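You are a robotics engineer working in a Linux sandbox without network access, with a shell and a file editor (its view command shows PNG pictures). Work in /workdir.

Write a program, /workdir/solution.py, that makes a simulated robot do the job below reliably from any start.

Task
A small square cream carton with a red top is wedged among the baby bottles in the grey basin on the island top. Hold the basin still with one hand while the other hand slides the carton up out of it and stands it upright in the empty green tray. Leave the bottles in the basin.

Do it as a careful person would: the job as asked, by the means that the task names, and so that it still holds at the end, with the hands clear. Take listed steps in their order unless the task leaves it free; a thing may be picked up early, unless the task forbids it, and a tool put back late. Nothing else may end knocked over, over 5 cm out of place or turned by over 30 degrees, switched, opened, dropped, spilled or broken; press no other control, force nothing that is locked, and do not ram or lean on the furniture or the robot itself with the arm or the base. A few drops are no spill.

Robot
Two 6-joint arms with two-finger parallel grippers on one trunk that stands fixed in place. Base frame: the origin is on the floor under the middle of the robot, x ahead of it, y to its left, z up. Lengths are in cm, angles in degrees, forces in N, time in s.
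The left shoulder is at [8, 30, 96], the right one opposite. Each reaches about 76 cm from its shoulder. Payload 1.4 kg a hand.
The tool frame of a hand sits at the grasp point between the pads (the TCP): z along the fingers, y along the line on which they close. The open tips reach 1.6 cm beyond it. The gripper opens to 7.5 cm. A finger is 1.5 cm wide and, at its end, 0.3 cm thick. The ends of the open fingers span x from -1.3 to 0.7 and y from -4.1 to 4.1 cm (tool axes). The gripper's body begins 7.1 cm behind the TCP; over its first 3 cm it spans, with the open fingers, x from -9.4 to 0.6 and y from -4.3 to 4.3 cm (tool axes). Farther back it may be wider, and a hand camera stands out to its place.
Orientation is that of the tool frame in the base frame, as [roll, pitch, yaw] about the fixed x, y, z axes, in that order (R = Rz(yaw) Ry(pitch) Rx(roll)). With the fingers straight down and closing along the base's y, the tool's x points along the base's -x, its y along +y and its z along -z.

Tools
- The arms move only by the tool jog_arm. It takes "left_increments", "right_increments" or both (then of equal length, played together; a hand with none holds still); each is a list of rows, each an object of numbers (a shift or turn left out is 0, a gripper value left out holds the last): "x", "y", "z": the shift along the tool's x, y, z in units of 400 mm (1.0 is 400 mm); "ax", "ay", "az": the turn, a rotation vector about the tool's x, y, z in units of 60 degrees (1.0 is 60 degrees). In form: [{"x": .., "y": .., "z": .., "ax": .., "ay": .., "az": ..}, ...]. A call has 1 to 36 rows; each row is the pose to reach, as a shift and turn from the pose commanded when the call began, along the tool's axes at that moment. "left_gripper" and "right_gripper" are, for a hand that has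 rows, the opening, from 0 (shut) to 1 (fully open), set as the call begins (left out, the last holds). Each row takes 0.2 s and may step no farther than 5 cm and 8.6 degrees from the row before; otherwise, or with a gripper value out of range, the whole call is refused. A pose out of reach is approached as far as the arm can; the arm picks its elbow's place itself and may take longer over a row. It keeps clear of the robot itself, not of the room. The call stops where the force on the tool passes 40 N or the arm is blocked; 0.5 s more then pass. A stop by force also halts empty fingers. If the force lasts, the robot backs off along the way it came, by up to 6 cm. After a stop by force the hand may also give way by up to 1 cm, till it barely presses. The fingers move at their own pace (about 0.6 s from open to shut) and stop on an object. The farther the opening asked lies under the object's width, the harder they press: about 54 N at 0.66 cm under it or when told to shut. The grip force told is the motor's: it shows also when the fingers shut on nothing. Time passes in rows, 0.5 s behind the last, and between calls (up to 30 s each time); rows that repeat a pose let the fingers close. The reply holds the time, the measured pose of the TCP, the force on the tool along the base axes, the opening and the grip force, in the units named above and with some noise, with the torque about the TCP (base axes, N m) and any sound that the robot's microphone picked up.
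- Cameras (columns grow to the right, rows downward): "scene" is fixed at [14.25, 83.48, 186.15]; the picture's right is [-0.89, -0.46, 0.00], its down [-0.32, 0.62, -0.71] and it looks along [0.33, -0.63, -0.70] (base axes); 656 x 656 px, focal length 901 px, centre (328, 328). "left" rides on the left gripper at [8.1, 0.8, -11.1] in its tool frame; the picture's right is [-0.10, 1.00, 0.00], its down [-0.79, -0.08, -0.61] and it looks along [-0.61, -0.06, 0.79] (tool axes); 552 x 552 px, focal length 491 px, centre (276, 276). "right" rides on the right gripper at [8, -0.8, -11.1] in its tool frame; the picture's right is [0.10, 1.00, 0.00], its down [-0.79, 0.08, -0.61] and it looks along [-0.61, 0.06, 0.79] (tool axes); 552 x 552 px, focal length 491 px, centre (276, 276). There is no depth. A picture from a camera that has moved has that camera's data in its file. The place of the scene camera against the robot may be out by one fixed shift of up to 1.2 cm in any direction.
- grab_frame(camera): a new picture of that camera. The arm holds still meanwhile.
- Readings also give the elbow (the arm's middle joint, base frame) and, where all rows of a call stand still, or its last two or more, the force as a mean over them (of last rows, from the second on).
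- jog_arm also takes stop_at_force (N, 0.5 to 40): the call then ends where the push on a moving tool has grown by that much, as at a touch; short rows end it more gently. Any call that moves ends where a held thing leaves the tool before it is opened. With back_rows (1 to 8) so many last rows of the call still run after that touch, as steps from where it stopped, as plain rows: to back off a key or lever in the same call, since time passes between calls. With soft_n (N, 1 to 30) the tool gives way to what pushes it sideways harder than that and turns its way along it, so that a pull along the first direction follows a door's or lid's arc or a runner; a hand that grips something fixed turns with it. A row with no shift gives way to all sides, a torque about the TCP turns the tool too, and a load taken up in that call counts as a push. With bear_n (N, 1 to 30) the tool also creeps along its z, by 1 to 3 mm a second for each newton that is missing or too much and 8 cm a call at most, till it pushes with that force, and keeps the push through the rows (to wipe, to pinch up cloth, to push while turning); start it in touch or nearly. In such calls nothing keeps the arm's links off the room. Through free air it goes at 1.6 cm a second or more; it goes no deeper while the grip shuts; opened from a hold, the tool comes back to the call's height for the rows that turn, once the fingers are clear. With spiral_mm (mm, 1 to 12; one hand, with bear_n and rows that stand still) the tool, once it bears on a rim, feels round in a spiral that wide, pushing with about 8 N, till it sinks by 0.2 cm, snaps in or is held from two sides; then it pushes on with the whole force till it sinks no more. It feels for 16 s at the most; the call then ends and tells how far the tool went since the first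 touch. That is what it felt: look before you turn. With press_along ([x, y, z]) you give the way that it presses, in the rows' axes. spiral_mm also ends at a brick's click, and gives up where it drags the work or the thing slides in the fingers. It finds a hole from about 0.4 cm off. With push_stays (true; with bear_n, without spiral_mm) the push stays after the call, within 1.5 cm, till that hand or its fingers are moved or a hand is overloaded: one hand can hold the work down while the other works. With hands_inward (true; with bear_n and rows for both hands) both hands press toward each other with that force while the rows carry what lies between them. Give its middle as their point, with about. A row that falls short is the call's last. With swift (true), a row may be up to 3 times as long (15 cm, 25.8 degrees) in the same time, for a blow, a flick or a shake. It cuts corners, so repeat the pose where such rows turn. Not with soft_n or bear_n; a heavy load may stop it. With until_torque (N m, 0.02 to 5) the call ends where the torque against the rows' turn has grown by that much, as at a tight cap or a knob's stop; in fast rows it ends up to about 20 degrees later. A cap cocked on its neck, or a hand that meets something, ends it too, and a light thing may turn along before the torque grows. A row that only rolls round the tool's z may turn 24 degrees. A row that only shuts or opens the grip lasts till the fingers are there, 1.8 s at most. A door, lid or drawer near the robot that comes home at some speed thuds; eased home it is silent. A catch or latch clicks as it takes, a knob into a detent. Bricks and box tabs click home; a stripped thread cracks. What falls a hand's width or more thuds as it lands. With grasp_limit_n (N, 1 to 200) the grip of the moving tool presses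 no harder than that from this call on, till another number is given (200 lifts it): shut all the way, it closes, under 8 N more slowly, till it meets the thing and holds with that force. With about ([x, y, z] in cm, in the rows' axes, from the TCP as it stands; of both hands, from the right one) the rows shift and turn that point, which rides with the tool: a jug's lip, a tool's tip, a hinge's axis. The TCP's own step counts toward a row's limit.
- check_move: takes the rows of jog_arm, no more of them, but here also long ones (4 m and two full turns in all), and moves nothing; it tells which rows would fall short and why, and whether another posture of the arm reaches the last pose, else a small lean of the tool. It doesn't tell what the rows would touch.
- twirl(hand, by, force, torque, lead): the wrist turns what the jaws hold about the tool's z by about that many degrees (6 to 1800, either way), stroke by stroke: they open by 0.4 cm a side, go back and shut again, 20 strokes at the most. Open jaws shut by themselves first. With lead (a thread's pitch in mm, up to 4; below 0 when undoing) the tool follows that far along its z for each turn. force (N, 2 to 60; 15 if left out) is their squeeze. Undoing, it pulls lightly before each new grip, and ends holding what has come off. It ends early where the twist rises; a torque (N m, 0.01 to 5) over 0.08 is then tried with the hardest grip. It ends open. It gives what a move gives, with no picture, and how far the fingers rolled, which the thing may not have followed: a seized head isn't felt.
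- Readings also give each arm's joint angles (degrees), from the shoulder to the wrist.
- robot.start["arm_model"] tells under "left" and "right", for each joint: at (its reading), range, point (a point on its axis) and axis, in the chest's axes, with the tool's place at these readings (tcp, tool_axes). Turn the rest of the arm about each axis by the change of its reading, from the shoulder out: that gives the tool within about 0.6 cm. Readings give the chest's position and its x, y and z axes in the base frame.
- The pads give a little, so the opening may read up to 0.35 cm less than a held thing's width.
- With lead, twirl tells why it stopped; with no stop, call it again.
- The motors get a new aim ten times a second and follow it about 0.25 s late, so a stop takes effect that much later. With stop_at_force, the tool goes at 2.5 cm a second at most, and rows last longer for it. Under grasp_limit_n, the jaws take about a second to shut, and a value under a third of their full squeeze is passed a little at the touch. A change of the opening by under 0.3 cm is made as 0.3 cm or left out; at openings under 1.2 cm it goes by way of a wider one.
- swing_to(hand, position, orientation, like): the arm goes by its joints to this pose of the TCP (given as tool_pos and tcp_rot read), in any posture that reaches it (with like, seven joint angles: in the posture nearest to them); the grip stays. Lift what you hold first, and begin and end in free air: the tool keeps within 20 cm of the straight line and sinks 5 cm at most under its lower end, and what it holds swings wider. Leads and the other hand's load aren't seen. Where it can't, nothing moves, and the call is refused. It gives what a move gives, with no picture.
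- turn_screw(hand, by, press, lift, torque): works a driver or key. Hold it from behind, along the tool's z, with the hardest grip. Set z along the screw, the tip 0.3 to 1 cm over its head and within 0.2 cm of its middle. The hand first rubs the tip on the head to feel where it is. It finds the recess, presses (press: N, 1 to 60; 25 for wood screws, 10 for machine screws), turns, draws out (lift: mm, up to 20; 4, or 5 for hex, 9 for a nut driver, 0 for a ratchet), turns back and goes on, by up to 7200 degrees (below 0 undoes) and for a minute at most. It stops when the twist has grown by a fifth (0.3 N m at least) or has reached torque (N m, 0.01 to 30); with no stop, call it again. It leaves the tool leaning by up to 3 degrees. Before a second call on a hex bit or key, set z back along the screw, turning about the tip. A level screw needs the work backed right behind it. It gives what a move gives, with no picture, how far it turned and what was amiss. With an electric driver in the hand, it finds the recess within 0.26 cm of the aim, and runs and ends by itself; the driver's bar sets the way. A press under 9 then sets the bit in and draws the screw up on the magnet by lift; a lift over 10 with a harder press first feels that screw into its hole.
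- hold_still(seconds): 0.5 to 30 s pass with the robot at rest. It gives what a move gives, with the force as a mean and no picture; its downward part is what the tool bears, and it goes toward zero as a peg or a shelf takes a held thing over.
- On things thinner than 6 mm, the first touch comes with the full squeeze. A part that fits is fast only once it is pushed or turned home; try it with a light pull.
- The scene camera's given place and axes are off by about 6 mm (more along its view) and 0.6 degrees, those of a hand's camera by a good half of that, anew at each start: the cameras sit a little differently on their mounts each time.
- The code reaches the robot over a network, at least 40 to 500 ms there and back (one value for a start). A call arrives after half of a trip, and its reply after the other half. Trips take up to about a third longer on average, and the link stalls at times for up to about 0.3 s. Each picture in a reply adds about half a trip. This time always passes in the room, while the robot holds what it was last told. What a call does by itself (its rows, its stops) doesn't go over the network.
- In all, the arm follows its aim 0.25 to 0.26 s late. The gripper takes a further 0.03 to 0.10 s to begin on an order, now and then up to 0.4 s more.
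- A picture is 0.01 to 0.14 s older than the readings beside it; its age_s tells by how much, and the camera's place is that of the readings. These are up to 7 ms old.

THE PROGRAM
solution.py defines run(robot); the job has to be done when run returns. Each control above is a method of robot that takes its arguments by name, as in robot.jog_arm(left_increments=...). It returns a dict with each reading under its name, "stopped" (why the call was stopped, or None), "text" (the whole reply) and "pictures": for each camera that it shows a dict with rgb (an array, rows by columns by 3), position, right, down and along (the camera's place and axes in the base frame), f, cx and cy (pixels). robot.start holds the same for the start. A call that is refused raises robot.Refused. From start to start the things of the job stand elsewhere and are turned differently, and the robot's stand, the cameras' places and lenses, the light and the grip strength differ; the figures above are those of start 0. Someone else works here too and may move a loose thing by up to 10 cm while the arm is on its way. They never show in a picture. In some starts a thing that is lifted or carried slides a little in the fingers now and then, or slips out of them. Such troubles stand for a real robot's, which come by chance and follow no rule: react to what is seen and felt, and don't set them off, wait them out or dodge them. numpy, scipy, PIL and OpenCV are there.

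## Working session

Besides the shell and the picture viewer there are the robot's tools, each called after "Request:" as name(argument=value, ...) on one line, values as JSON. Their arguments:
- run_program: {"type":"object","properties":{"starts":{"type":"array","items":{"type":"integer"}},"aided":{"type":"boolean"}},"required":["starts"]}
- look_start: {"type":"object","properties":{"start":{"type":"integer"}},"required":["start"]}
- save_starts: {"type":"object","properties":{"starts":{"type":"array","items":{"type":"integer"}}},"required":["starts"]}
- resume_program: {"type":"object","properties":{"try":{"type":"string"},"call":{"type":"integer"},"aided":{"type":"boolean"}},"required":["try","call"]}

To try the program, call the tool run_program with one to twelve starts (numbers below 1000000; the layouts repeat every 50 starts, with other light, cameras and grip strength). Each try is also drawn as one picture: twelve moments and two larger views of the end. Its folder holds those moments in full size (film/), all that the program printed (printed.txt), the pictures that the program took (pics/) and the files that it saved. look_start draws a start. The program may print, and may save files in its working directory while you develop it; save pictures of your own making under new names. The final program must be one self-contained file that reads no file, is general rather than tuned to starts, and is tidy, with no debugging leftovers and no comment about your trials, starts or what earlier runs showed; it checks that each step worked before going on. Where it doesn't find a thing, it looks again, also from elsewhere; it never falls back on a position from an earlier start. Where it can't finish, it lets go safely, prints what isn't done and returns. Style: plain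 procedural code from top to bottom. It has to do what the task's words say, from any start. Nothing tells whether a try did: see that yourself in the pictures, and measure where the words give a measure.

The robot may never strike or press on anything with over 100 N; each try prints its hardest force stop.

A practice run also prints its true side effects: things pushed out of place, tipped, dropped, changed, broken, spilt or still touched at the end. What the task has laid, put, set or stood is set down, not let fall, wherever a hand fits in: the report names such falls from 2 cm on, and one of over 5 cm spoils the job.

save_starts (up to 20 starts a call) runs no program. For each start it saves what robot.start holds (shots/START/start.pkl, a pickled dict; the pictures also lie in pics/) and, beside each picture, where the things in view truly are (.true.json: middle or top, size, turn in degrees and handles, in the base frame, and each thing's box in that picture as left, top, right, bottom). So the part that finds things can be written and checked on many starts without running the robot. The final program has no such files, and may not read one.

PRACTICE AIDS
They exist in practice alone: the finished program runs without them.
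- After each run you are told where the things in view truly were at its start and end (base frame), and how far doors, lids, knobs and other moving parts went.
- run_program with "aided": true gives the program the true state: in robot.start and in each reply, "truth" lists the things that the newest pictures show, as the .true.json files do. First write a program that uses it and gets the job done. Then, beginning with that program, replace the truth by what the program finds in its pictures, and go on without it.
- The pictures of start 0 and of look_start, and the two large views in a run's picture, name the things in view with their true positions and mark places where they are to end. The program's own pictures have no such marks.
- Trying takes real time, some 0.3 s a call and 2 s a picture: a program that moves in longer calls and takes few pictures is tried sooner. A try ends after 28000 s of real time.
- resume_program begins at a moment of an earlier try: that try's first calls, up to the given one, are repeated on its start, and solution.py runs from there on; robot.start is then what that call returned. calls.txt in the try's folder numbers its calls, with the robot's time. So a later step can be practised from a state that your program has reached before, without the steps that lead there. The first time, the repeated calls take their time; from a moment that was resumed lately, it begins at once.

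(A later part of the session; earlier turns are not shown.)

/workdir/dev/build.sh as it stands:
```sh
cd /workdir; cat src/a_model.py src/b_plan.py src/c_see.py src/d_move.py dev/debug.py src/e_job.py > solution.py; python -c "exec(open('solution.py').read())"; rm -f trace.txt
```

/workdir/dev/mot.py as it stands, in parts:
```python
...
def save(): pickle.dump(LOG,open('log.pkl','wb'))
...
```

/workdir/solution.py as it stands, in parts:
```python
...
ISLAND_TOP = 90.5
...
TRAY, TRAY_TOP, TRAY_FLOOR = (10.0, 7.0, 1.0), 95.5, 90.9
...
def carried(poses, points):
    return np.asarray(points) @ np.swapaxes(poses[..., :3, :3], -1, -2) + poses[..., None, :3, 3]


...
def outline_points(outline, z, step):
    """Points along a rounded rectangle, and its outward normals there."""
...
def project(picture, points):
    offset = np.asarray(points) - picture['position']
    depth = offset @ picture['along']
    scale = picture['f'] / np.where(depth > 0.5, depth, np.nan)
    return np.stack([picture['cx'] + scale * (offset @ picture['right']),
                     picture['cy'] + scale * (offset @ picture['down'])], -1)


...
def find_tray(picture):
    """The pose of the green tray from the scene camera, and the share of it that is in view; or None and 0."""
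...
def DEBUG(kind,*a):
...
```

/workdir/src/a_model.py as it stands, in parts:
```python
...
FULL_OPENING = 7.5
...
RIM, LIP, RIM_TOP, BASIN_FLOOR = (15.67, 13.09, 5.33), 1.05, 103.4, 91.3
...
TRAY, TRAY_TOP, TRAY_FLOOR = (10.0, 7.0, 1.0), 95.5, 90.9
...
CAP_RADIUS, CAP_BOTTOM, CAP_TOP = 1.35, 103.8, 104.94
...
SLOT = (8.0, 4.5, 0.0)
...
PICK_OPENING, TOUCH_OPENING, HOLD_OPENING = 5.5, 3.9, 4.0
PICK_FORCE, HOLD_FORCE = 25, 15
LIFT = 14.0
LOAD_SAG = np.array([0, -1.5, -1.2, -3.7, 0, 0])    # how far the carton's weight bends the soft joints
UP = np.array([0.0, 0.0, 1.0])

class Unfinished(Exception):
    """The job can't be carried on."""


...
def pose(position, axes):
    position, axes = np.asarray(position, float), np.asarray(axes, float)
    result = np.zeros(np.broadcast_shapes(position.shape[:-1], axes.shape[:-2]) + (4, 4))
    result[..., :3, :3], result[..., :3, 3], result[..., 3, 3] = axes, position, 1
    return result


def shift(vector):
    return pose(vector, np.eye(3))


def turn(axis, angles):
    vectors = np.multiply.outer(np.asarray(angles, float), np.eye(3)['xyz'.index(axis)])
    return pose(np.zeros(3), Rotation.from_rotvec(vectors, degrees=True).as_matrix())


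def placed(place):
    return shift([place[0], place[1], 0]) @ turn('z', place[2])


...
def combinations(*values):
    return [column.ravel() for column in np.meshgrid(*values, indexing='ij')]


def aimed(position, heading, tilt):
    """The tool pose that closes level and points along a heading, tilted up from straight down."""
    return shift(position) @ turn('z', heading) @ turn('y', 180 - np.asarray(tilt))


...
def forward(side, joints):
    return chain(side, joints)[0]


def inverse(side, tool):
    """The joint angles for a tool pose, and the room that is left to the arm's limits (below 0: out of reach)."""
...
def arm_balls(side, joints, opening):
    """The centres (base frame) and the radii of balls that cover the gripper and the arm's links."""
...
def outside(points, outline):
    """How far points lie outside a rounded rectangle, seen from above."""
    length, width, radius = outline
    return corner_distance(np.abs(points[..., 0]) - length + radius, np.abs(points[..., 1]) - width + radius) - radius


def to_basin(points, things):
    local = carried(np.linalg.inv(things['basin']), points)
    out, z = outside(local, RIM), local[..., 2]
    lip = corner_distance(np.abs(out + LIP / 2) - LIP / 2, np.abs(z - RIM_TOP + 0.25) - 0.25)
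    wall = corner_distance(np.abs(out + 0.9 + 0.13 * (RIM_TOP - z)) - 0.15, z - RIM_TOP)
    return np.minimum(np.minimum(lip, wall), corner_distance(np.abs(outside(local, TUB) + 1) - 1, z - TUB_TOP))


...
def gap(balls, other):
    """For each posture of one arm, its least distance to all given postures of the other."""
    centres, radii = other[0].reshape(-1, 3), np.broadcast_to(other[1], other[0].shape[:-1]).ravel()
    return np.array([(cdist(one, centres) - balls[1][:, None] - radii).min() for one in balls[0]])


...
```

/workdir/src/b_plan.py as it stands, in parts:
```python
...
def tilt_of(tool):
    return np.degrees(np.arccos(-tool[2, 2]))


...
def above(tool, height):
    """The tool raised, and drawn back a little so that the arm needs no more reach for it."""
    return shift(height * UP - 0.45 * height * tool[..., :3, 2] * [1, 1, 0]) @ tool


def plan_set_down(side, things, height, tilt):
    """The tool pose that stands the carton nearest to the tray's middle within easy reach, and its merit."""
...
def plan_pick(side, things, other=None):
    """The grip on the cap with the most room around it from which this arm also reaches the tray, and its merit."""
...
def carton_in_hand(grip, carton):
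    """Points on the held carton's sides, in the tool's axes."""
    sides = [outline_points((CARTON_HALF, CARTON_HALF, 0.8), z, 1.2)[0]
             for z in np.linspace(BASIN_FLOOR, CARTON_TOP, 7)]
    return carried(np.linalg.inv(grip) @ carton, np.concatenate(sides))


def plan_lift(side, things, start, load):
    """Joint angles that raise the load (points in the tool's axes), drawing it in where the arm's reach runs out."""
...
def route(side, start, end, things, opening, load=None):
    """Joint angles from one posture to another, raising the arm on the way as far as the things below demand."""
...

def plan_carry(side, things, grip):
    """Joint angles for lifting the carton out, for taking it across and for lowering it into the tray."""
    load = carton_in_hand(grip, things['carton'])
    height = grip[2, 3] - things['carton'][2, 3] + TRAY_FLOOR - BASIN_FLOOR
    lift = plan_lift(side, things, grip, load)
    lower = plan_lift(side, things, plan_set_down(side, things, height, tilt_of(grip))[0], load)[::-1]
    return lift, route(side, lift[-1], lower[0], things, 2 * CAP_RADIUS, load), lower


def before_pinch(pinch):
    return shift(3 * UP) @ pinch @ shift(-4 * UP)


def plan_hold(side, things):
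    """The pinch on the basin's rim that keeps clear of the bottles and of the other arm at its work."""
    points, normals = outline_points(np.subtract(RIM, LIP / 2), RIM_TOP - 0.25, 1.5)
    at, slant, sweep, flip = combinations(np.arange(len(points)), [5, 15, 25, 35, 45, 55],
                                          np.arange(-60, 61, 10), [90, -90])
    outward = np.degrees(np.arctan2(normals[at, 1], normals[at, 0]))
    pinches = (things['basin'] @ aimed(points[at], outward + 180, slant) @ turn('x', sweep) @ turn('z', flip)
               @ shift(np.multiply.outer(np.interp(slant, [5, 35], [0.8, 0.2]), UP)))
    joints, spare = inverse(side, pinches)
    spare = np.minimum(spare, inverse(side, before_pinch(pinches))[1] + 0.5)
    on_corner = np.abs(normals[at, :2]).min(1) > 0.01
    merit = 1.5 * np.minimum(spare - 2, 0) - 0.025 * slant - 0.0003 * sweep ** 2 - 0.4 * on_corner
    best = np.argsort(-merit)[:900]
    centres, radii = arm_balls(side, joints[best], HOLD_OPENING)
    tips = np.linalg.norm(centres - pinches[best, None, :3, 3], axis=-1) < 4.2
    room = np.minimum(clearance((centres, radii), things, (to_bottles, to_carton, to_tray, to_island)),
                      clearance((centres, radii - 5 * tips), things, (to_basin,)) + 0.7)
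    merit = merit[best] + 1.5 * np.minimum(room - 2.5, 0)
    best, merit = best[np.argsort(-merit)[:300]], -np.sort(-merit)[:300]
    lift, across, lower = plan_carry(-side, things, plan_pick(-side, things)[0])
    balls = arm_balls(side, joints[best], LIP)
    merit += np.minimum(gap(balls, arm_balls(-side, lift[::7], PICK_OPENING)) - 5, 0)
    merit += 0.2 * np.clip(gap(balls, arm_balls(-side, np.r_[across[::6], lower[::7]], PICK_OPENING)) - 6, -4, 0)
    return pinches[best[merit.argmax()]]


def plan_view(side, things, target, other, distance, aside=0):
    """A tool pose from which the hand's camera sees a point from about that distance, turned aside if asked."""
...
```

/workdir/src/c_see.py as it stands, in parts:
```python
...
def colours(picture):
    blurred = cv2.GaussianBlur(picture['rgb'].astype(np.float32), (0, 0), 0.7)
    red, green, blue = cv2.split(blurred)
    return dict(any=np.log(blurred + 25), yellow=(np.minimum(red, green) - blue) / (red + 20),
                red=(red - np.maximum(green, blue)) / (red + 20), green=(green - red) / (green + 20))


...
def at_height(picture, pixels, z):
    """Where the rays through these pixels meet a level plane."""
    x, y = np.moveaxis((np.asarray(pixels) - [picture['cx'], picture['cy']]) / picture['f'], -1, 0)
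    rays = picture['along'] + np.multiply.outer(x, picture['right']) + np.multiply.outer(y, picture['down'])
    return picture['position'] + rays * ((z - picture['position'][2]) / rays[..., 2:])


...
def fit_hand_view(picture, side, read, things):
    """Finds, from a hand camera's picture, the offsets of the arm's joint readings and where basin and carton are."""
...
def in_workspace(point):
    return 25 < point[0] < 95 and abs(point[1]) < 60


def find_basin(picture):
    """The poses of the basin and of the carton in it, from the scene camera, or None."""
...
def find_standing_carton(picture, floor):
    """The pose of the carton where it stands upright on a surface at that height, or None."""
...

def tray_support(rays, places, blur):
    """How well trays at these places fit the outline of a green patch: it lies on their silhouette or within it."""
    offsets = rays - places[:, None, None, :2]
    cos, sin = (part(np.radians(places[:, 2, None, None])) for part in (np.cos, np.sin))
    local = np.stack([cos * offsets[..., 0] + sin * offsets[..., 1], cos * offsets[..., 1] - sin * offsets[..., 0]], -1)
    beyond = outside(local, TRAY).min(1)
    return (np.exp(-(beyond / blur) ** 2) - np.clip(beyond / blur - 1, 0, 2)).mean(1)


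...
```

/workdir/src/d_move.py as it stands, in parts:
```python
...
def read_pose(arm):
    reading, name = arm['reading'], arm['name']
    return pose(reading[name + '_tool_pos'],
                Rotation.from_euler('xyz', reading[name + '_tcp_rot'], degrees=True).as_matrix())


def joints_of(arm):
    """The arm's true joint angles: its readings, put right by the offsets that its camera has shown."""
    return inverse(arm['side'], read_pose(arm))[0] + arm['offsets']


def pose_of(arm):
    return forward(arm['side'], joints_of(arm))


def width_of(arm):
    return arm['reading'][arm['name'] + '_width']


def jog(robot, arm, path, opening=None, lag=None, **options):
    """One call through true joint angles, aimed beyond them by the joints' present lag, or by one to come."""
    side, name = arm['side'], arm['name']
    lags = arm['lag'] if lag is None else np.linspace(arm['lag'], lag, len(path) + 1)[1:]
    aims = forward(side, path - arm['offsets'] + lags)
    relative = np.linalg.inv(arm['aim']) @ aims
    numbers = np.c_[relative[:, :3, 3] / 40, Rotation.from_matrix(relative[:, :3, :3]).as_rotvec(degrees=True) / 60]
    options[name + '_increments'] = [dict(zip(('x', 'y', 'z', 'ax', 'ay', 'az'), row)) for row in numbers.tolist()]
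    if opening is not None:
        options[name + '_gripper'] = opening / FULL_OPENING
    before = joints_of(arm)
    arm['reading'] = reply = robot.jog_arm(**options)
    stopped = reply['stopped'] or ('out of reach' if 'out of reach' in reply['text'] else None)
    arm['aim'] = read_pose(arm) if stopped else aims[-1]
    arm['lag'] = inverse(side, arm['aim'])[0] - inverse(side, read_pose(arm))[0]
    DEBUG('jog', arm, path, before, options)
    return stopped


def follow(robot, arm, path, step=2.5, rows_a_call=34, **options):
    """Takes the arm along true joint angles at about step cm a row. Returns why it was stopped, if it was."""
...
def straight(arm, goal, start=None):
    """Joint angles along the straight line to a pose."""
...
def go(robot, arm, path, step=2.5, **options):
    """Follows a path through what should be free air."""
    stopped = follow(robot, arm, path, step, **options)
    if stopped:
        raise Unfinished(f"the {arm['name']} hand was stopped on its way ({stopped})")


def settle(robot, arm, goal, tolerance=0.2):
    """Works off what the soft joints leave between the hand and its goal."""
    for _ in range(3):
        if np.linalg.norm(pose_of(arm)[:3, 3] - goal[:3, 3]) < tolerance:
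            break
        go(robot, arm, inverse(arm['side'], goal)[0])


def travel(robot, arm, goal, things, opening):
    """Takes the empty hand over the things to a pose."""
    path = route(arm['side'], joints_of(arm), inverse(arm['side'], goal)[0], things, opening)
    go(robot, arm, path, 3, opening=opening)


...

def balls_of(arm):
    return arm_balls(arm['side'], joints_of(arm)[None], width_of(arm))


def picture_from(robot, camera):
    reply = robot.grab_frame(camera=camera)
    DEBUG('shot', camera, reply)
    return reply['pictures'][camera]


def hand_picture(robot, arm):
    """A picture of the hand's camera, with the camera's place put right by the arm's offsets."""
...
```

```bash
cd /workdir; for k in 9 5; do echo == $k; sed -n '/limit_n=25/,$p' runs/011_start$k/trace.txt | sed 's/bot \[[^]]*\] [-0-9]* 0//; s/tab \[.*//; s/dq \[[^]]*\]//' | cut -c1-200| head -$([ $k = 9 ] && echo 7 || echo 42); done; grep -c "left the tool" runs/011_start*/trace.txt; diff <(head -30 runs/009_start9/trace.txt | cut -c1-90) <(head -30 runs/011_start9/trace.txt| cut -c1-90) | head -12
```

```text
== 9
t48.0 r 3 limit_n=25.00 gripper=0.00 at [ 52.3   7.  104.1] err [-0.1  0.1  0. ] lag [-0.1  0.8  0.4  1.2  0.2 -0. ]  Fz 1.6 w 2.69 20.9  
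   truth scene  lid [53.9, 7.6, 104.4] 135 0 
t50.3 r 6 at [ 52.5   6.9 104.8] err [-0.1  0.1 -0.3] lag [-0.2 -1.7 -1.5 -3.5 -0.2  0. ]  Fz -5.9 w 2.65 26.7  
t52.2 r 6 at [ 52.7   6.3 109.3] err [ 0.1 -0.1 -0.8] lag [ 0.  -2.1 -2.1 -3.1 -0.2  0.1]  Fz -5.7 w 2.65 27.6  
t54.0 r 6 at [ 52.5   6.4 114.8] err [-0.1 -0.1  0.3] lag [-0.  -1.8 -2.1 -3.1 -0.3  0.1]  Fz -5.2 w 2.65 26.8  
t55.9 r 6 at [ 52.2   6.2 119.5] err [-0.4 -0.2  1.4] lag [ 0.  -0.9 -0.9 -4.2  0.1  0.2]  Fz -7.6 w 2.65 26.7  
   truth scene  lid [53.5, 6.8, 119.6] 136 1 
== 5
t58.2 l 3 limit_n=25.00 gripper=0.00 at [ 55.6  -6.4 103.9] err [ 0.  -0.   0.1] lag [-0.   0.6  1.   2.2  0.2 -0.1]  Fz 2.7 w 2.65 22.4  
   truth scene  lid [56.4, -8.0, 104.4] -135 0 
t60.7 l 6 at [ 56.1  -7.  107.1] err [ 0.2 -0.4  2.1] lag [-0.2 -0.8 -0.6 -1.3 -0.   0.2]  Fz -2.6 w 2.73 0.0  
t62.0 l 7 at [ 56.2  -7.1 107.5] err [0.5 0.3 0.7] lag [0. 0. 0. 0. 0. 0.]  Fz 0.3 w 0.0 20.2 stopped in row 1 (left hand): the held thing left the tool; the commanded pose is now the measured one sto
   truth scene  lid [56.5, -8.2, 104.4] -134 0 
t64.0 l 5 at [ 56.4  -7.1 112.2] err [ 0.1 -0.1 -0.3] lag [ 0.1 -0.3 -0.1  0.2  0.2 -0. ]  Fz -3.5 w 0.0 20.0  
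t67.8 l 14 gripper=1.00 at [ 49.8  -0.4 111.7] err [-0.   0.   0.7] lag [ 0.1  0.2  0.3  0.4  0.1 -0.2]  Fz 1.4 w 7.49 0.0  
   truth left  lid [56.5, -8.2, 104.4] -134 0 
fit [ 0.17 -0.01  0.48  3.55  2.69 -6.41 -0.04 -0.01 -0.04  0.12  0.32  0.18  0.13 -0.09  1.24] {'carton': 0.57, 'basin': 0.79} [71, 71, 71]
grip [ 55.66  -6.22 104.55] 75.0
t73.2 l 19 gripper=0.73 at [ 54.4  -5.4 108.4] err [0.  0.1 0.4] lag [ 0.2  0.2  1.3 -0.9  0.2  0.2]  Fz 1.1 w 5.49 0.0  
t74.3 l 2 at [ 54.3  -5.4 107.7] err [-0.   0.1 -0.3] lag [ 0.3  0.3  0.7 -0.6  0.4  0.5]  Fz 2.2 w 5.49 0.0  
t76.0 l 5 at [ 55.3  -6.  105.5] err [-0.1  0.   0.1] lag [ 0.3  0.4  0.9 -0.9  0.4  0.2]  Fz 1.5 w 5.49 0.1  
t77.9 l 3 gripper=0.52 at [ 55.3  -6.  105.5] err [ 0.  0. -0.] lag [ 0.3  0.4  0.8 -0.8  0.4  0.2]  Fz 1.9 w 3.87 0.1  
t79.5 l 4 at [ 55.5  -6.2 104.4] err [-0.2 -0.   0.2] lag [ 0.1  0.9  0.4 -0.7  0.1 -0. ]  Fz 1.5 w 3.87 0.1  
t80.8 l 3 at [ 55.8  -6.4 104. ] err [ 0.1 -0.1  0.4] lag [ 0.1  0.9  0.6  0.   0.  -0.2]  Fz 1.7 w 3.87 0.0  
t82.3 l 4 at [ 55.8  -6.4 103.9] err [ 0.1 -0.2  0.9] lag [ 0.   1.1  0.9  1.  -0.  -0.3]  Fz 2.6 w 3.87 0.1  
t84.2 l 3 limit_n=25.00 gripper=0.00 at [ 55.8  -6.6 103.9] err [ 0.  -0.1  0.1] lag [ 0.   1.   0.6  2.   0.3 -0.2]  Fz 1.3 w 2.63 22.5  
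   truth scene  lid [56.6, -8.0, 104.4] -134 1 
t86.6 l 6 at [ 55.9  -6.4 104.6] err [-0.3  0.  -0.3] lag [-0.2 -1.2 -1.9 -3.9 -0.1  0. ]  Fz -7.0 w 2.63 22.6  
t88.9 l 8 at [ 56.   -6.9 109.4] err [0.3 0.3 1.1] lag [ 0.3 -0.5 -1.9 -3.   0.4  0.3]  Fz -6.3 w 2.63 22.3  
t91.2 l 8 at [ 55.9  -6.8 113.8] err [-0.1 -0.1  0.1] lag [ 0.2 -0.3 -1.9 -3.1  0.3  0.2]  Fz -7.1 w 2.63 22.2  
t93.6 l 8 at [ 56.   -6.8 118. ] err [ 0.  -0.   0.1] lag [ 0.2 -0.8 -0.9 -3.8  0.3 -0.2]  Fz -8.0 w 2.63 22.5  
   truth scene  lid [56.7, -8.2, 118.2] -133 4 
   truth scene  lid [56.7, -8.2, 118.2] -133 4 
   truth left  lid [56.7, -8.2, 118.2] -133 4 
t97.2 l 10 at [ 65.7   6.1 119.3] err [-0.2 -0.2 -0.2] lag [-0.1 -0.8 -0.7 -4.5 -0.  -0.4]  Fz -0.1 w 2.63 22.2  
t99.8 l 9 at [ 68.7   8.6 111.5] err [ 0.2 -0.1 -0. ] lag [-0.1 -1.4  0.1 -4.6 -0.2 -0.1]  Fz -4.1 w 2.63 22.3  
   truth scene  lid [69.6, 7.0, 111.7] -122 1 
   truth left  lid [69.6, 7.0, 111.7] -122 1 
t103.1 l 10 at [ 70.7   7.9 104. ] err [ 0.1  0.2 -0.5] lag [ 0.1 -1.7 -0.1 -4.6  0.1  0.1]  Fz -1.4 w 2.63 22.0  
t104.2 l 2 at [ 70.6   7.7 104. ] err [ 0.   0.  -0.5] lag [ 0.1 -2.  -0.2 -4.7  0.2  0.2]  Fz -2.4 w 2.63 22.3  
t105.3 l 2 at [ 70.6   7.7 104.1] err [ 0.  -0.  -0.5] lag [ 0.2 -2.3 -0.4 -4.6  0.3  0.2]  Fz -3.2 w 2.63 22.7  
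t106.5 l 2 at [ 70.6   7.6 104.1] err [ 0.  -0.1 -0.4] lag [ 0.2 -2.6 -0.5 -4.4  0.4  0.1]  Fz -2.0 w 2.63 22.4  
t108.0 l 4 at [ 70.8   7.7 104. ] err [ 0.2 -0.   0.8] lag [ 0.2 -2.8  0.9 -4.8  0.5 -0. ]  Fz -1.4 w 2.63 22.2  
t110.3 l 8 at [ 70.8   7.7 103.7] err [0.2 0.  0.5] lag [ 0.1 -0.   0.   1.2  0.2  0. ]  Fz 0.0 w 2.63 21.8  
   truth scene  lid [71.8, 6.2, 104.0] -122 1 
t112.2 l 3 gripper=1.00 at [ 70.6   7.7 103.3] err [-0.2  0.  -0.4] lag [ 0.1  0.  -0.   0.2  0.1  0. ]  Fz -1.5 w 7.49 0.1  
t114.7 l 9 at [ 65.2   9.6 106.9] err [ 0.2  0.1 -0.7] lag [ 0.2 -0.9  0.7 -0.8  0.4  0.1]  Fz 0.6 w 7.49 0.0  
t119.4 l 20 gripper=1.00 at [ 30.5  30.1 120.7] err [-0.2  0.1  0.7] lag [ 0.5 -0.   1.  -0.1  0.4  0.8]  Fz 2.0 w 7.49 0.1  
t121.0 r 3 gripper=0.53 at [ 45.7 -20.2 102.5] err [-0.1  0.1 -0.1] lag [-0.4 -0.5  0.1  0.1 -0.1 -0.1]  Fz 1.4 w 4.03 0.0  
t123.7 r 10 at [ 44.  -20.2 109.3] err [-0.  -0.2  0.2] lag [ 0.   0.  -0.3  0.5  0.4  0.4]  Fz -4.1 w 4.03 0.1  
runs/011_start5/trace.txt:1
runs/011_start55/trace.txt:0
runs/011_start59/trace.txt:0
runs/011_start9/trace.txt:0
3,5c3,5
< t3.7 l 13 gripper=1.00 at [ 30.8  30.  119.7] err [ 0.1 -0.1 -0.3] lag [-0.2 -0.7  0.4 -0.
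< t6.9 r 12 gripper=1.00 at [ 40.1 -30.1 119.5] err [ 0.2 -0.1 -0.5] lag [ 0.1 -0.7 -0.  -0.
< t10.8 r 13 gripper=1.00 at [ 46.6   1.4 111.7] err [-0.3 -0.2  0.8] lag [ 0.2  0.5 -0.3 -0
---
> t3.5 l 13 gripper=1.00 at [ 30.8  30.  119.6] err [ 0.  -0.  -0.4] lag [ 0.1 -0.7  0.2 -0.
> t6.6 r 12 gripper=1.00 at [ 40.1 -30.2 119.6] err [ 0.2 -0.1 -0.4] lag [ 0.4 -0.8  0.3 -0.
> t10.6 r 13 gripper=1.00 at [ 46.7   1.7 111.8] err [-0.3  0.1  0.9] lag [ 0.   0.2  0.2 -0
7,8c7,8
< fit [-0.3   0.46  0.98  2.05 -0.02  1.69 -0.01 -0.01  0.02  1.05 -0.71 -0.19 -0.24 -0.21  
< t14.9 r 12 gripper=1.00 at [ 46.7 -22.8 100.8] err [ 0.2  0.2 -0.1] lag [-0.  -0.4  0.5 -0
---
```

```bash
cd /workdir && grep "fit standing" runs/009_start*/trace.txt runs/011_start*/trace.txt | cut -c1-120; ls runs/009_start14/*.png runs/009_start14/pics | tail -12
```

```text
runs/009_start0/trace.txt:fit standing {'carton': 0.93} [59, 60, 60]
runs/009_start11/trace.txt:fit standing {'carton': 1.0} [70, 70, 58, 0, 0, 0]
runs/009_start14/trace.txt:fit standing {'carton': 0.84} [45, 63, 62]
runs/009_start15/trace.txt:fit standing {'carton': 0.9} [67, 62, 64]
runs/009_start7/trace.txt:fit standing {'carton': 0.97} [71, 66, 74]
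runs/009_start8/trace.txt:fit standing {'carton': 0.99} [75, 74, 61, 0, 0, 0, 19, 13, 16]
runs/011_start5/trace.txt:fit standing {'carton': 0.96} [43, 65, 67, 11, 10, 9]
runs/011_start55/trace.txt:fit standing {'carton': 0.93} [75, 77, 75]
runs/011_start59/trace.txt:fit standing {'carton': 0.76} [60, 59, 57]
runs/011_start9/trace.txt:fit standing {'carton': 0.89} [73, 72, 68]
038_scene.json
038_scene.png
039_left.json
039_left.png
047_scene.json
047_scene.png
048_left.json
048_left.png
053_scene.json
053_scene.png
058_scene.json
058_scene.png
```

```bash
cd /workdir && export OMP_NUM_THREADS=1 && cat dev/t_scene.py | head -30; cat > dev/t_tray.py <<'E'
import sys,json,pickle,glob
exec(open('solution.py').read())
from PIL import Image
def load(p):
    j=json.load(open(p+'.json')); return j
pic=pickle.load(open('shots/11/start.pkl','rb'))['pictures']['scene']
ims=[]
for k in (11,14,0,7):
    pic=pickle.load(open(f'shots/{k}/start.pkl','rb'))['pictures']['scene']
    T,sh=find_tray(pic)
    c=project(pic,carried(T,[[0,0,93]]))[0].astype(int)
    S=3;R=90
    im=cv2.resize(pic['rgb'][max(0,c[1]-R):c[1]+R,max(0,c[0]-R):c[0]+R],None,fx=S,fy=S,interpolation=cv2.INTER_CUBIC)
    for z in (ISLAND_TOP,TRAY_TOP):
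        for u,v in project(pic,carried(T,outline_points(TRAY,z,0.7)[0])):
            cv2.circle(im,(int((u-max(0,c[0]-R))*S),int((v-max(0,c[1]-R))*S)),1,(255,0,0),-1)
    o=np.zeros((2*R*S,2*R*S,3),np.uint8); o[:im.shape[0],:im.shape[1]]=im; ims.append(o)
Image.fromarray(np.vstack([np.hstack(ims[:2]),np.hstack(ims[2:])])).save('view/tray.png')
E
python dev/t_tray.py; cat runs/009_start14/pics/058_scene.json | head -c 600
```

```text
import sys,json,time,pickle,glob
exec(open('src/a_model.py').read()+open('src/c_see.py').read())
np.set_printoptions(precision=1,suppress=True,linewidth=200)
D=[]
def DEBUG(*a): D.append(a)
def yaw(T): return np.degrees(np.arctan2(T[1,0],T[0,0]))
ks=list(map(int,sys.argv[1:])) or sorted(int(p.split('/')[1]) for p in glob.glob('shots/*'))
for k in ks:
    t=json.load(open(f'shots/{k}/pics/000_scene.true.json'))['things']; pic=pickle.load(open(f'shots/{k}/start.pkl','rb'))['pictures']['scene']
    b=[x for x in t if x['name']=='bottle basin'][0]; tr=[x for x in t if x['name']=='tablet tray']
    D.clear(); t0=time.time(); th=find_basin(pic); tray,share=find_tray(pic); o=[k]
    if th: o+=['B',th['basin'][:2,3]-b['centre'][:2],round((yaw(th['basin'])-b['yaw']+180)%360-180,1)]
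    else: o+=['B NONE']
    o+=[[round(float(D[0][4].get(n,0)),2) for n in('basin','carton')],sorted(D[0][5])[::-1][:2]]
    if tray is not None and tr: o+=['T',tray[:2,3]-(tr[0].get('top') or tr[0]['centre'])[:2],round((yaw(tray)-tr[0]['yaw']+90)%180-90)]
    else: o+=['T NONE' if tray is None else 'T FALSE']
    print(*o,[tuple(map(float,d[2:])) for d in D[1:]],round(time.time()-t0,1))
{"position": [36.96, 65.35, 156.78], "right": [-0.9467, -0.322, 0.0], "down": [-0.1943, 0.5714, -0.7974], "along": [0.2567, -0.7549, -0.6035], "f": 831.3, "cx": 328.0, "cy": 328.0, "age_s": 0.075}
```

View /workdir/view/tray.png

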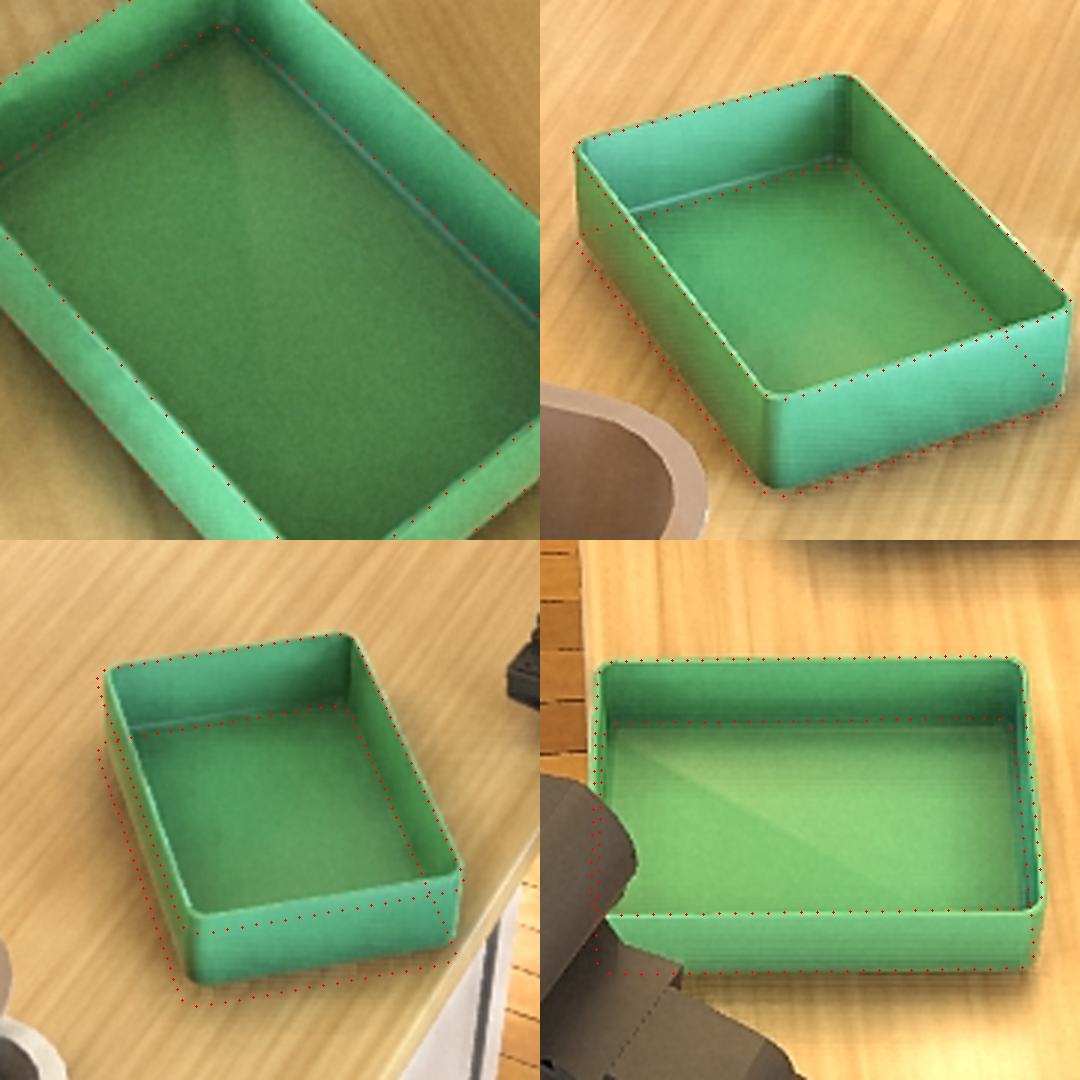

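```bash
cd /workdir && export OMP_NUM_THREADS=1 && cat > dev/t_park.py <<'E'
import json,pickle
exec(open('src/a_model.py').read()+open('src/c_see.py').read())
np.set_printoptions(precision=1,suppress=True,linewidth=200)
L=[]
for k in range(40):
    t=json.load(open(f'shots/{k}/pics/000_scene.true.json'))['things']; st=pickle.load(open(f'shots/{k}/start.pkl','rb')); pic=st['pictures']['scene']
    b=[x for x in t if x['name']=='bottle basin'][0]; tr=[x for x in t if x['name']=='tablet tray'][0]
    B=placed([*b['centre'][:2],b['yaw']]); T=placed([*(tr.get('top') or tr['centre'])[:2],tr['yaw']])
    g=np.stack(combinations(np.linspace(-9,9,7),np.linspace(-6,6,5),[93]),1)
    L.append((k,np.array(pic['position']),carried(T,g),carried(B,outline_points(RIM,RIM_TOP,3)[0]),np.r_[carried(B@placed(SLOT),[[0,0,104]]),carried(T,[[0,0,104]])],st['left_tool_pos'],st['right_tool_pos']))
print('cams',np.min([l[1] for l in L],0),np.max([l[1] for l in L],0)); print('start poses',np.unique(np.round([l[5] for l in L]),axis=0).tolist())
def hidden(c,P,balls):
    C,R=balls; d=P-c; d/=np.linalg.norm(d,axis=1)[:,None]; o=C-c
    t=d@o.T; dist=np.sqrt(np.maximum((o**2).sum(1)-t**2,0))
    return (dist<R+1.5).any(1)
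for head in (0,20,35,50,65):
  for rad,z in ((25,120),(22,116),(28,114)):
    q=inverse(1,shift([6,30,0])@turn('z',head)@aimed([rad,0,z],0,55))
    bl=arm_balls(1,q[0],7.5); br=arm_balls(-1,q[0]*[0,1,1,1,1,1],7.5); balls=(np.r_[bl[0],br[0]],np.r_[bl[1],br[1]])
    h=np.array([[hidden(l[1],l[i],balls).mean() for i in (2,3,4)] for l in L])
    print(head,rad,z,'spare',q[1].round(1),'max',h.max(0).round(2).tolist(),'n',(h>0.1).sum(0))
E
python dev/t_park.py
```

```text
cams [-30.  -89.9 154.1] [106.4 110.1 209.8]
start poses [[24.0, 46.0, 103.0], [29.0, 38.0, 88.0], [29.0, 38.0, 89.0], [30.0, 30.0, 89.0], [30.0, 30.0, 103.0], [31.0, 30.0, 88.0], [31.0, 30.0, 89.0], [31.0, 30.0, 103.0], [37.0, 41.0, 89.0], [38.0, 41.0, 88.0], [38.0, 41.0, 89.0], [40.0, 30.0, 89.0]]
0 25 120 spare 5.4 max [0.97, 0.73, 1.0] n [6 6 2]
0 22 116 spare 6.4 max [0.66, 0.3, 0.5] n [3 3 1]
0 28 114 spare 9.3 max [1.0, 0.37, 0.5] n [5 5 2]
20 25 120 spare 5.4 max [0.97, 0.73, 1.0] n [6 6 2]
20 22 116 spare 6.4 max [0.66, 0.3, 0.5] n [3 3 1]
20 28 114 spare 9.3 max [1.0, 0.37, 0.5] n [5 4 2]
35 25 120 spare 5.4 max [0.97, 0.73, 1.0] n [5 6 2]
35 22 116 spare 6.4 max [0.66, 0.3, 0.5] n [3 2 1]
35 28 114 spare 9.3 max [1.0, 0.37, 0.5] n [5 4 2]
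50 25 120 spare 5.4 max [0.97, 0.73, 1.0] n [5 6 2]
50 22 116 spare 6.4 max [0.66, 0.3, 0.5] n [3 2 1]
50 28 114 spare 9.3 max [1.0, 0.37, 0.5] n [5 4 2]
65 25 120 spare 5.4 max [0.97, 0.73, 1.0] n [5 5 2]
65 22 116 spare 6.4 max [0.66, 0.3, 0.5] n [3 2 1]
65 28 114 spare 9.3 max [1.0, 0.37, 0.5] n [5 4 2]
```

```bash
cd /workdir && export OMP_NUM_THREADS=1 && sed -i 's/q\[0\]\*\[0,1,1,1,1,1\]/q[0]/; s/for head in (0,20,35,50,65)/for head in (0,20,30,40,55)/; s/((25,120),(22,116),(28,114))/((25,118),(22,116),(20,114),(22,112))/' dev/t_park.py && python dev/t_park.py | tail -20
```

```text
0 25 118 spare 6.4 max [0.91, 0.57, 1.0] n [5 4 2]
0 22 116 spare 6.4 max [0.66, 0.3, 0.5] n [3 3 1]
0 20 114 spare 6.6 max [0.46, 0.13, 0.0] n [2 1 0]
0 22 112 spare 8.2 max [0.51, 0.07, 0.0] n [4 0 0]
20 25 118 spare 6.4 max [0.97, 0.37, 0.5] n [4 3 1]
20 22 116 spare 6.4 max [0.46, 0.17, 0.0] n [3 2 0]
20 20 114 spare 6.6 max [0.26, 0.0, 0.0] n [2 0 0]
20 22 112 spare 8.2 max [0.23, 0.07, 0.0] n [4 0 0]
30 25 118 spare 6.4 max [0.63, 0.27, 0.0] n [5 3 0]
30 22 116 spare 6.4 max [0.31, 0.1, 0.0] n [4 0 0]
30 20 114 spare 6.6 max [0.14, 0.0, 0.0] n [1 0 0]
30 22 112 spare 8.2 max [0.06, 0.0, 0.0] n [0 0 0]
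40 25 118 spare 6.4 max [0.26, 0.2, 0.0] n [2 3 0]
40 22 116 spare 6.4 max [0.09, 0.07, 0.0] n [0 0 0]
40 20 114 spare 6.6 max [0.0, 0.0, 0.0] n [0 0 0]
40 22 112 spare 8.2 max [0.06, 0.0, 0.0] n [0 0 0]
55 25 118 spare 6.4 max [0.03, 0.1, 0.0] n [0 0 0]
55 22 116 spare 6.4 max [0.0, 0.0, 0.0] n [0 0 0]
55 20 114 spare 6.6 max [0.0, 0.0, 0.0] n [0 0 0]
55 22 112 spare 8.2 max [0.0, 0.0, 0.0] n [0 0 0]
```

```bash
cd /workdir && export OMP_NUM_THREADS=1 && python - <<'E'
import re
def sub(path, old, new, n=1):
    s=open(path).read(); assert old in s, (path, old); open(path,'w').write(s.replace(old,new) if n==0 else s.replace(old,new,n))
sub('src/a_model.py','''class Unfinished(Exception):
    """The job can't be carried on."""''','''class Mishap(Exception):
    """A step didn't work: the hands have to let go and begin anew."""''')
sub('src/a_model.py','LIFT = 14.0\n','LIFT, HOVER = 14, 8                     # how high the carton is carried, and how high it waits over the tray\n')
sub('src/a_model.py','''def to_basin(points, things):''','''def carton_within(things, name, outline):
    return name in things and outside((np.linalg.inv(things[name]) @ things['carton'])[:3, 3], outline) < -2


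def to_basin(points, things):''')
# planning
s=open('src/b_plan.py').read()
old=s[s.index('def plan_carry'):s.index('def plan_hold')]
new='''def plan_placing(side, things, grip, start):
    """Joint angles for taking the carton, gripped so, from a posture to the tray, and for lowering it there."""
    load = carton_in_hand(grip, things['carton'])
    height = grip[2, 3] - things['carton'][2, 3] + TRAY_FLOOR - BASIN_FLOOR
    lower = plan_lift(side, things, plan_set_down(side, things, height, tilt_of(grip))[0], load)[::-1]
    return route(side, start, lower[0], things, 2 * CAP_RADIUS, load), lower


def backed_off(tool):
    return shift(3 * UP) @ tool @ shift(-4 * UP)


'''
s=s.replace(old,new).replace('before_pinch','backed_off')
s=s.replace('''    lift, across, lower = plan_carry(-side, things, plan_pick(-side, things)[0])
''','''    grip = plan_pick(-side, things)[0]
    lift = plan_lift(-side, things, grip, carton_in_hand(grip, things['carton']))
    across, lower = plan_placing(-side, things, grip, lift[-1])
''')
open('src/b_plan.py','w').write(s)
# seeing
s=open('src/c_see.py').read()
old=s[s.index('def tray_support'):]
new='''def beyond_trays(rays, places):
    """How far the rays through a green patch's border pass outside trays at these places."""
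    offsets = rays - places[:, None, None, :2]
    cos, sin = (part(np.radians(places[:, 2, None, None])) for part in (np.cos, np.sin))
    local = np.stack([cos * offsets[..., 0] + sin * offsets[..., 1], cos * offsets[..., 1] - sin * offsets[..., 0]], -1)
    return outside(local, TRAY).min(1)


def find_tray(picture, expected=None):
    """The pose of the green tray, or None. A tray that shows no green outside its expected pose is still there."""
    green = cv2.morphologyEx((colours(picture)['green'] > 0.16).astype(np.uint8), cv2.MORPH_OPEN, np.ones((3, 3)))
    count, labels, stats, middles = cv2.connectedComponentsWithStats(green)
    levels, random, found = np.linspace(ISLAND_TOP, TRAY_TOP, 5), np.random.default_rng(0), []
    spots = at_height(picture, middles, levels[2])
    for i in [i for i in range(1, count) if stats[i, 4] > 800 and in_workspace(spots[i])]:
        near = [j for j in range(1, count) if stats[j, 4] > 150 and np.linalg.norm(spots[j] - spots[i]) < 16]
        patch = np.isin(labels, near).astype(np.uint8)
        border = np.concatenate(cv2.findContours(patch, cv2.RETR_EXTERNAL, cv2.CHAIN_APPROX_NONE)[0])[:, 0] + 0.5
        rays = np.array([at_height(picture, border[::len(border) // 120 + 1], z) for z in levels])
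        if expected is not None:
            DEBUG('beyond', np.percentile(outside(carried(np.linalg.inv(expected), rays), TRAY).min(0), [90, 97, 100]))
            if np.percentile(outside(carried(np.linalg.inv(expected), rays), TRAY).min(0), 90) < 1.2:
                return expected
        places = np.stack(combinations(spots[i, 0] + np.arange(-6, 7, 1.5), spots[i, 1] + np.arange(-6, 7, 1.5),
                                       np.arange(0, 180, 12.0)), 1)
        for blur in (1.2, 0.8, 0.5, 0.35, 0.25, 0.25):
            beyond = beyond_trays(rays[..., :2], places) / blur
            support = (np.exp(-beyond ** 2) - np.clip(beyond - 1, 0, 2)).mean(1)
            best = places[np.argsort(-support)[:12]]
            places = np.vstack([best, np.repeat(best, 40, 0) + random.normal(size=(480, 3)) * blur * [0.5, 0.5, 4]])
        corners = np.concatenate([outline_points(TRAY, z, 1)[0] for z in levels[[0, -1]]])
        hull = cv2.convexHull(project(picture, carried(placed(best[0]), corners)).astype(np.float32))
        share = patch.sum() / cv2.contourArea(hull)
        DEBUG('tray', best[0], round(support.max(), 2), round(share, 2))
        if support.max() > 0.15 and 0.4 < share < 1.15:
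            found.append((share, placed(best[0])))
    return max(found, key=lambda one: one[0], default=(0, None))[1]


def find_things(picture):
    """The poses of those things that the picture shows; the basin is known by the carton in it."""
    things = dict(tray=find_tray(picture), carton=find_standing_carton(picture, TRAY_FLOOR))
    things = {name: thing for name, thing in things.items() if thing is not None}
    if 'carton' in things and carton_within(things, 'tray', TRAY):
        return things
    return things | (find_basin(picture) or {})
'''
open('src/c_see.py','w').write(s.replace(old,new))
# moving
s=open('src/d_move.py').read()
s=s.replace('Unfinished','Mishap')
old=s[s.index('def travel'):s.index('def balls_of')]
new='''def travel(robot, arm, goal, opening):
    """Takes the empty hand over the things to a pose."""
    path = route(arm['side'], joints_of(arm), inverse(arm['side'], goal)[0], arm['things'], opening)
    go(robot, arm, path, 3, opening=opening)


def set_grip(robot, arm, opening, **options):
    jog(robot, arm, np.array([joints_of(arm)] * 3), opening, **options)


def raised(side, outward, reach, height, tilt):
    """A tool pose near the arm's shoulder, above everything on the island."""
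    return shift([6, 30 * side, 0]) @ turn('z', side * outward) @ aimed([reach, 0, height], 0, tilt)


def park(robot, arm):
    """Takes the empty hand up and outward, out of the way of the other arm and of the scene camera."""
    goal, (x, y, z) = raised(arm['side'], 40, 20, 114, 55), pose_of(arm)[:3, 3]
    if np.linalg.norm(goal[:3, 3] - [x, y, z]) < 4:
        return
    if arm['things']:
        travel(robot, arm, goal, width_of(arm))
    else:
        path = straight(arm, aimed([x, y, 100], 0, 10)) if z < 98 else np.zeros((0, 6))
        go(robot, arm, np.vstack([path, inverse(arm['side'], goal)[0]]), 3)


'''
s=s.replace(old,new).replace("options[name + '_gripper'] = opening / FULL_OPENING","options[name + '_gripper'] = float(np.clip(opening / FULL_OPENING, 0, 1))")
open('src/d_move.py','w').write(s)
E
cat > src/e_job.py <<'E'
# ---------------------------------------------------------------- looking about

def survey(robot, arms, before):
    """Finds the things with the scene camera, and what that doesn't show with the hands' cameras."""
    things = {name: before[name] for name in ['basin'] if name in before} | find_things(picture_from(robot, 'scene'))
    for arm, outward in [(arm, outward) for outward in (-25, 5) for arm in arms]:
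        if len(things) < 3:
            go(robot, arm, inverse(arm['side'], raised(arm['side'], outward, 30, 116, 35))[0], 3, opening=FULL_OPENING)
            things = find_things(hand_picture(robot, arm)) | things
            park(robot, arm)
    if len(things) < 3:
        raise Mishap('not found: ' + ', '.join(sorted({'basin', 'carton', 'tray'} - set(things))))
    return things


def check_unmoved(robot, scene):
    picture = picture_from(robot, 'scene')
    for name, now in (('tray', find_tray(picture, scene['tray'])), ('basin', (find_basin(picture) or {}).get('basin'))):
        DEBUG('unmoved', name, None if now is None else (now - scene[name])[:2, 3])
        if now is not None and np.linalg.norm((now - scene[name])[:3, 3]) > 1.5:
            raise Mishap(f'the {name} has been moved')


def follow_tray(robot, scene, things):
    """Tells whether the scene camera shows the tray in a new place; if so, moves it in both records."""
    tray = find_tray(picture_from(robot, 'scene'), scene['tray'])
    if tray is None or tray is scene['tray']:
        return False
    things['tray'] = shift((things['tray'] - scene['tray'])[:3, 3]) @ tray
    scene['tray'] = tray
    return True


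def look_at_carton(robot, arm, other, distance):
    """Looks at the carton from close by and puts the arm's record of the things right, and with the basin its offsets."""
    things = arm['things']
    for aside in (0, 20, -20):
        cap = things['carton'][:3, 3] + CAP_TOP * UP
        travel(robot, arm, plan_view(arm['side'], things, cap, balls_of(other), distance, aside), FULL_OPENING)
        if carton_within(things, 'basin', RIM):
            fit = fit_hand_view(picture_from(robot, arm['name']), arm['side'], read_pose(arm), things)
            if fit:
                arm['offsets'], seen = fit
                things.update(seen, tray=shift((seen['basin'] - things['basin'])[:3, 3]) @ things['tray'])
                return
        else:
            carton = find_standing_carton(hand_picture(robot, arm), TRAY_FLOOR)
            if carton is not None:
                correction = shift((carton - things['carton'])[:3, 3] * [1, 1, 0])
                things.update(carton=carton, basin=correction @ things['basin'], tray=correction @ things['tray'])
                return
    raise Mishap(f"the {arm['name']} hand's camera didn't find the carton")


def look_at_tray(robot, arm, other):
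    things = arm['things']
    middle = things['tray'][:3, 3] + TRAY_FLOOR * UP
    travel(robot, arm, plan_view(arm['side'], things, middle, balls_of(other), 32), FULL_OPENING)
    tray = find_tray(hand_picture(robot, arm))
    DEBUG('tray was', things['tray'][:2, 3])
    if tray is not None and np.linalg.norm((tray - things['tray'])[:3, 3]) < 4:
        things['tray'] = tray


# ---------------------------------------------------------------- the job

def holds_rim(arm):
    return 0.2 < width_of(arm) < 3.2


def holds_cap(arm):
    return abs(width_of(arm) - 2 * CAP_RADIUS) < 0.45


def hold_basin(robot, arm, other, scene):
    look_at_carton(robot, arm, other, 26)
    pinch = plan_hold(arm['side'], arm['things'])
    travel(robot, arm, backed_off(pinch), HOLD_OPENING)
    settle(robot, arm, backed_off(pinch), 0.4)
    check_unmoved(robot, scene)
    arm['release'] = HOLD_OPENING
    go(robot, arm, straight(arm, pinch), 1.2)
    settle(robot, arm, pinch, 0.3)
    set_grip(robot, arm, 0, grasp_limit_n=HOLD_FORCE)
    if not holds_rim(arm):
        raise Mishap("the basin's rim wasn't caught")


def grip_cap(robot, arm, other):
    """Lowers the fingers beside the cap till they rest on the carton's top, and shuts them."""
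    grip = plan_pick(arm['side'], arm['things'], balls_of(other))[0]
    DEBUG('grip', grip[:3, 3], tilt_of(grip))
    travel(robot, arm, above(grip, 3.5), PICK_OPENING)
    settle(robot, arm, above(grip, 3.5), 0.4)
    arm['release'] = PICK_OPENING
    go(robot, arm, straight(arm, above(grip, 0.8)), 0.8)
    settle(robot, arm, above(grip, 0.8), 0.25)
    set_grip(robot, arm, TOUCH_OPENING)
    for depth in (0.4, 1.0, 1.6):
        go(robot, arm, inverse(arm['side'], shift(-depth * UP) @ grip)[0], 0.5)
        if depth > 0.5 and pose_of(arm)[2, 3] > grip[2, 3] - depth + 0.45:
            break
    DEBUG('touch', round(pose_of(arm)[2, 3] - grip[2, 3], 2))
    set_grip(robot, arm, 0, grasp_limit_n=PICK_FORCE)
    arm['grip'] = pose_of(arm)


def lift_carton(robot, arm, other):
    """Grips the carton and slides it up clear of its neighbours, anew if it is missed or slips."""
    things = arm['things']
    for _ in range(5):
        look_at_carton(robot, arm, other, 20)
        grip_cap(robot, arm, other)
        if holds_cap(arm):
            lift = plan_lift(arm['side'], things, arm['grip'], carton_in_hand(arm['grip'], things['carton']))
            stopped = jog(robot, arm, np.linspace(lift[0], lift[1], 6), lag=LOAD_SAG)
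            if stopped or follow(robot, arm, lift[2:], 1.5, rows_a_call=7):
                set_grip(robot, arm, 0)
                if holds_cap(arm):
                    raise Mishap("the carton doesn't come up")
        if holds_cap(arm):
            return
        print('The carton is not in the hand; gripping it again.')
        let_go(robot, arm)
    raise Mishap("the carton can't be kept in the hand")


def set_down(robot, arm, path):
    """Lowers the carton till it bears its own weight. Tells whether it got down to the path's end."""
    end = forward(arm['side'], path[-1])
    if len(path) > 3:
        go(robot, arm, path[:-2], 1.2)
        if pose_of(arm)[2, 3] > end[2, 3] + 3.8:
            return False
    goal = inverse(arm['side'], shift(-0.3 * UP) @ end)[0]
    go(robot, arm, goal, 0.7)
    jog(robot, arm, np.array([goal] * 8), lag=np.zeros(6))
    DEBUG('down', round(pose_of(arm)[2, 3] - end[2, 3], 2))
    return pose_of(arm)[2, 3] < end[2, 3] + 1.5


def place_carton(robot, arm, other, scene):
    """Takes the carton over the tray, wherever that is by then, and stands it there."""
    side, things, lower = arm['side'], arm['things'], None
    for _ in range(6):
        if follow_tray(robot, scene, things) or lower is None:
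            across, lower = plan_placing(side, things, arm['grip'], joints_of(arm))
            if gap(balls_of(other), arm_balls(side, np.r_[across[::3], lower[::3]], PICK_OPENING))[0] < 3:
                let_go(robot, other)
                park(robot, other)
            go(robot, arm, np.r_[across, lower[:-HOVER]], 2, rows_a_call=14)
        elif set_down(robot, arm, lower[-HOVER:]):
            things['carton'] = pose_of(arm) @ np.linalg.inv(arm['grip']) @ things['carton']
            arm['grip'] = None
            return
        else:
            jog(robot, arm, np.linspace(joints_of(arm), lower[-HOVER - 1], 12), lag=LOAD_SAG)
    raise Mishap("the carton can't be set down in the tray")


def put_back(robot, arm):
    """Returns the carton to where it was gripped."""
    side, things = arm['side'], arm['things']
    load = carton_in_hand(arm['grip'], things['carton'])
    lift = plan_lift(side, things, arm['grip'], load)
    away = np.linalg.norm((forward(side, lift) - pose_of(arm))[:, :3, 3], axis=1)
    if away.min() > 3:
        go(robot, arm, route(side, joints_of(arm), lift[-1], things, 2 * CAP_RADIUS, load), 2, rows_a_call=14)
    set_down(robot, arm, lift[-1 if away.min() > 3 else away.argmin()::-1])


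def let_go(robot, arm):
    """Opens the hand and draws it back from what it was at; a carton that it still carries is first put back."""
    if arm['grip'] is not None and holds_cap(arm):
        put_back(robot, arm)
    arm['grip'] = None
    if arm['release']:
        set_grip(robot, arm, arm['release'])
        if width_of(arm) < arm['release'] - 1:
            raise Mishap(f"the {arm['name']} hand didn't open")
        arm['release'] = None
        go(robot, arm, straight(arm, backed_off(pose_of(arm))), 1.5)


def move_carton(robot, picker, holder, scene):
    picker['things'], holder['things'] = dict(scene), dict(scene)
    look_at_carton(robot, picker, holder, 22)
    look_at_tray(robot, picker, holder)
    park(robot, picker)
    check_unmoved(robot, scene)
    if carton_within(scene, 'basin', RIM):
        hold_basin(robot, holder, picker, scene)
    lift_carton(robot, picker, holder)
    place_carton(robot, picker, holder, scene)


def run(robot):
    # Of each arm are kept: its last reading and aim, the offsets and lag of its joints, the things as its camera
    # places them, the pose in which it gripped the carton, and the opening with which it is to let go.
    arms = [dict(name=name, side=side, reading=robot.start, offsets=np.zeros(6), lag=np.zeros(6), things=None,
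                 grip=None, release=None) for name, side in (('left', 1), ('right', -1))]
    for arm in arms:
        arm['aim'] = read_pose(arm)
    scene = {}
    for tries_left in (4, 3, 2, 1, 0):
        try:
            for arm in arms:
                let_go(robot, arm)
                park(robot, arm)
            scene = survey(robot, arms, scene)
            if carton_within(scene, 'tray', TRAY):
                DEBUG('end', (np.linalg.inv(scene['tray']) @ scene['carton'])[:3, 3])
                print('The carton stands upright in the tray.')
                return
            if tries_left:
                arms.sort(key=lambda arm: -plan_pick(arm['side'], scene)[1] - 0.02 * arm['side'] * scene['tray'][1, 3])
                move_carton(robot, arms[0], arms[1], scene)
        except (Mishap, robot.Refused) as problem:
            print(f'A step failed: {problem}')
            DEBUG('FAILED', problem)
    print('Not done: the carton was not seen standing upright in the tray.')
E
sh dev/build.sh && python -m pyflakes solution.py 2>/dev/null | head; awk 'length>120' src/*.py | cut -c1-80
```

```text
    """Looks at the carton from close by and puts the arm's record of the things
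```

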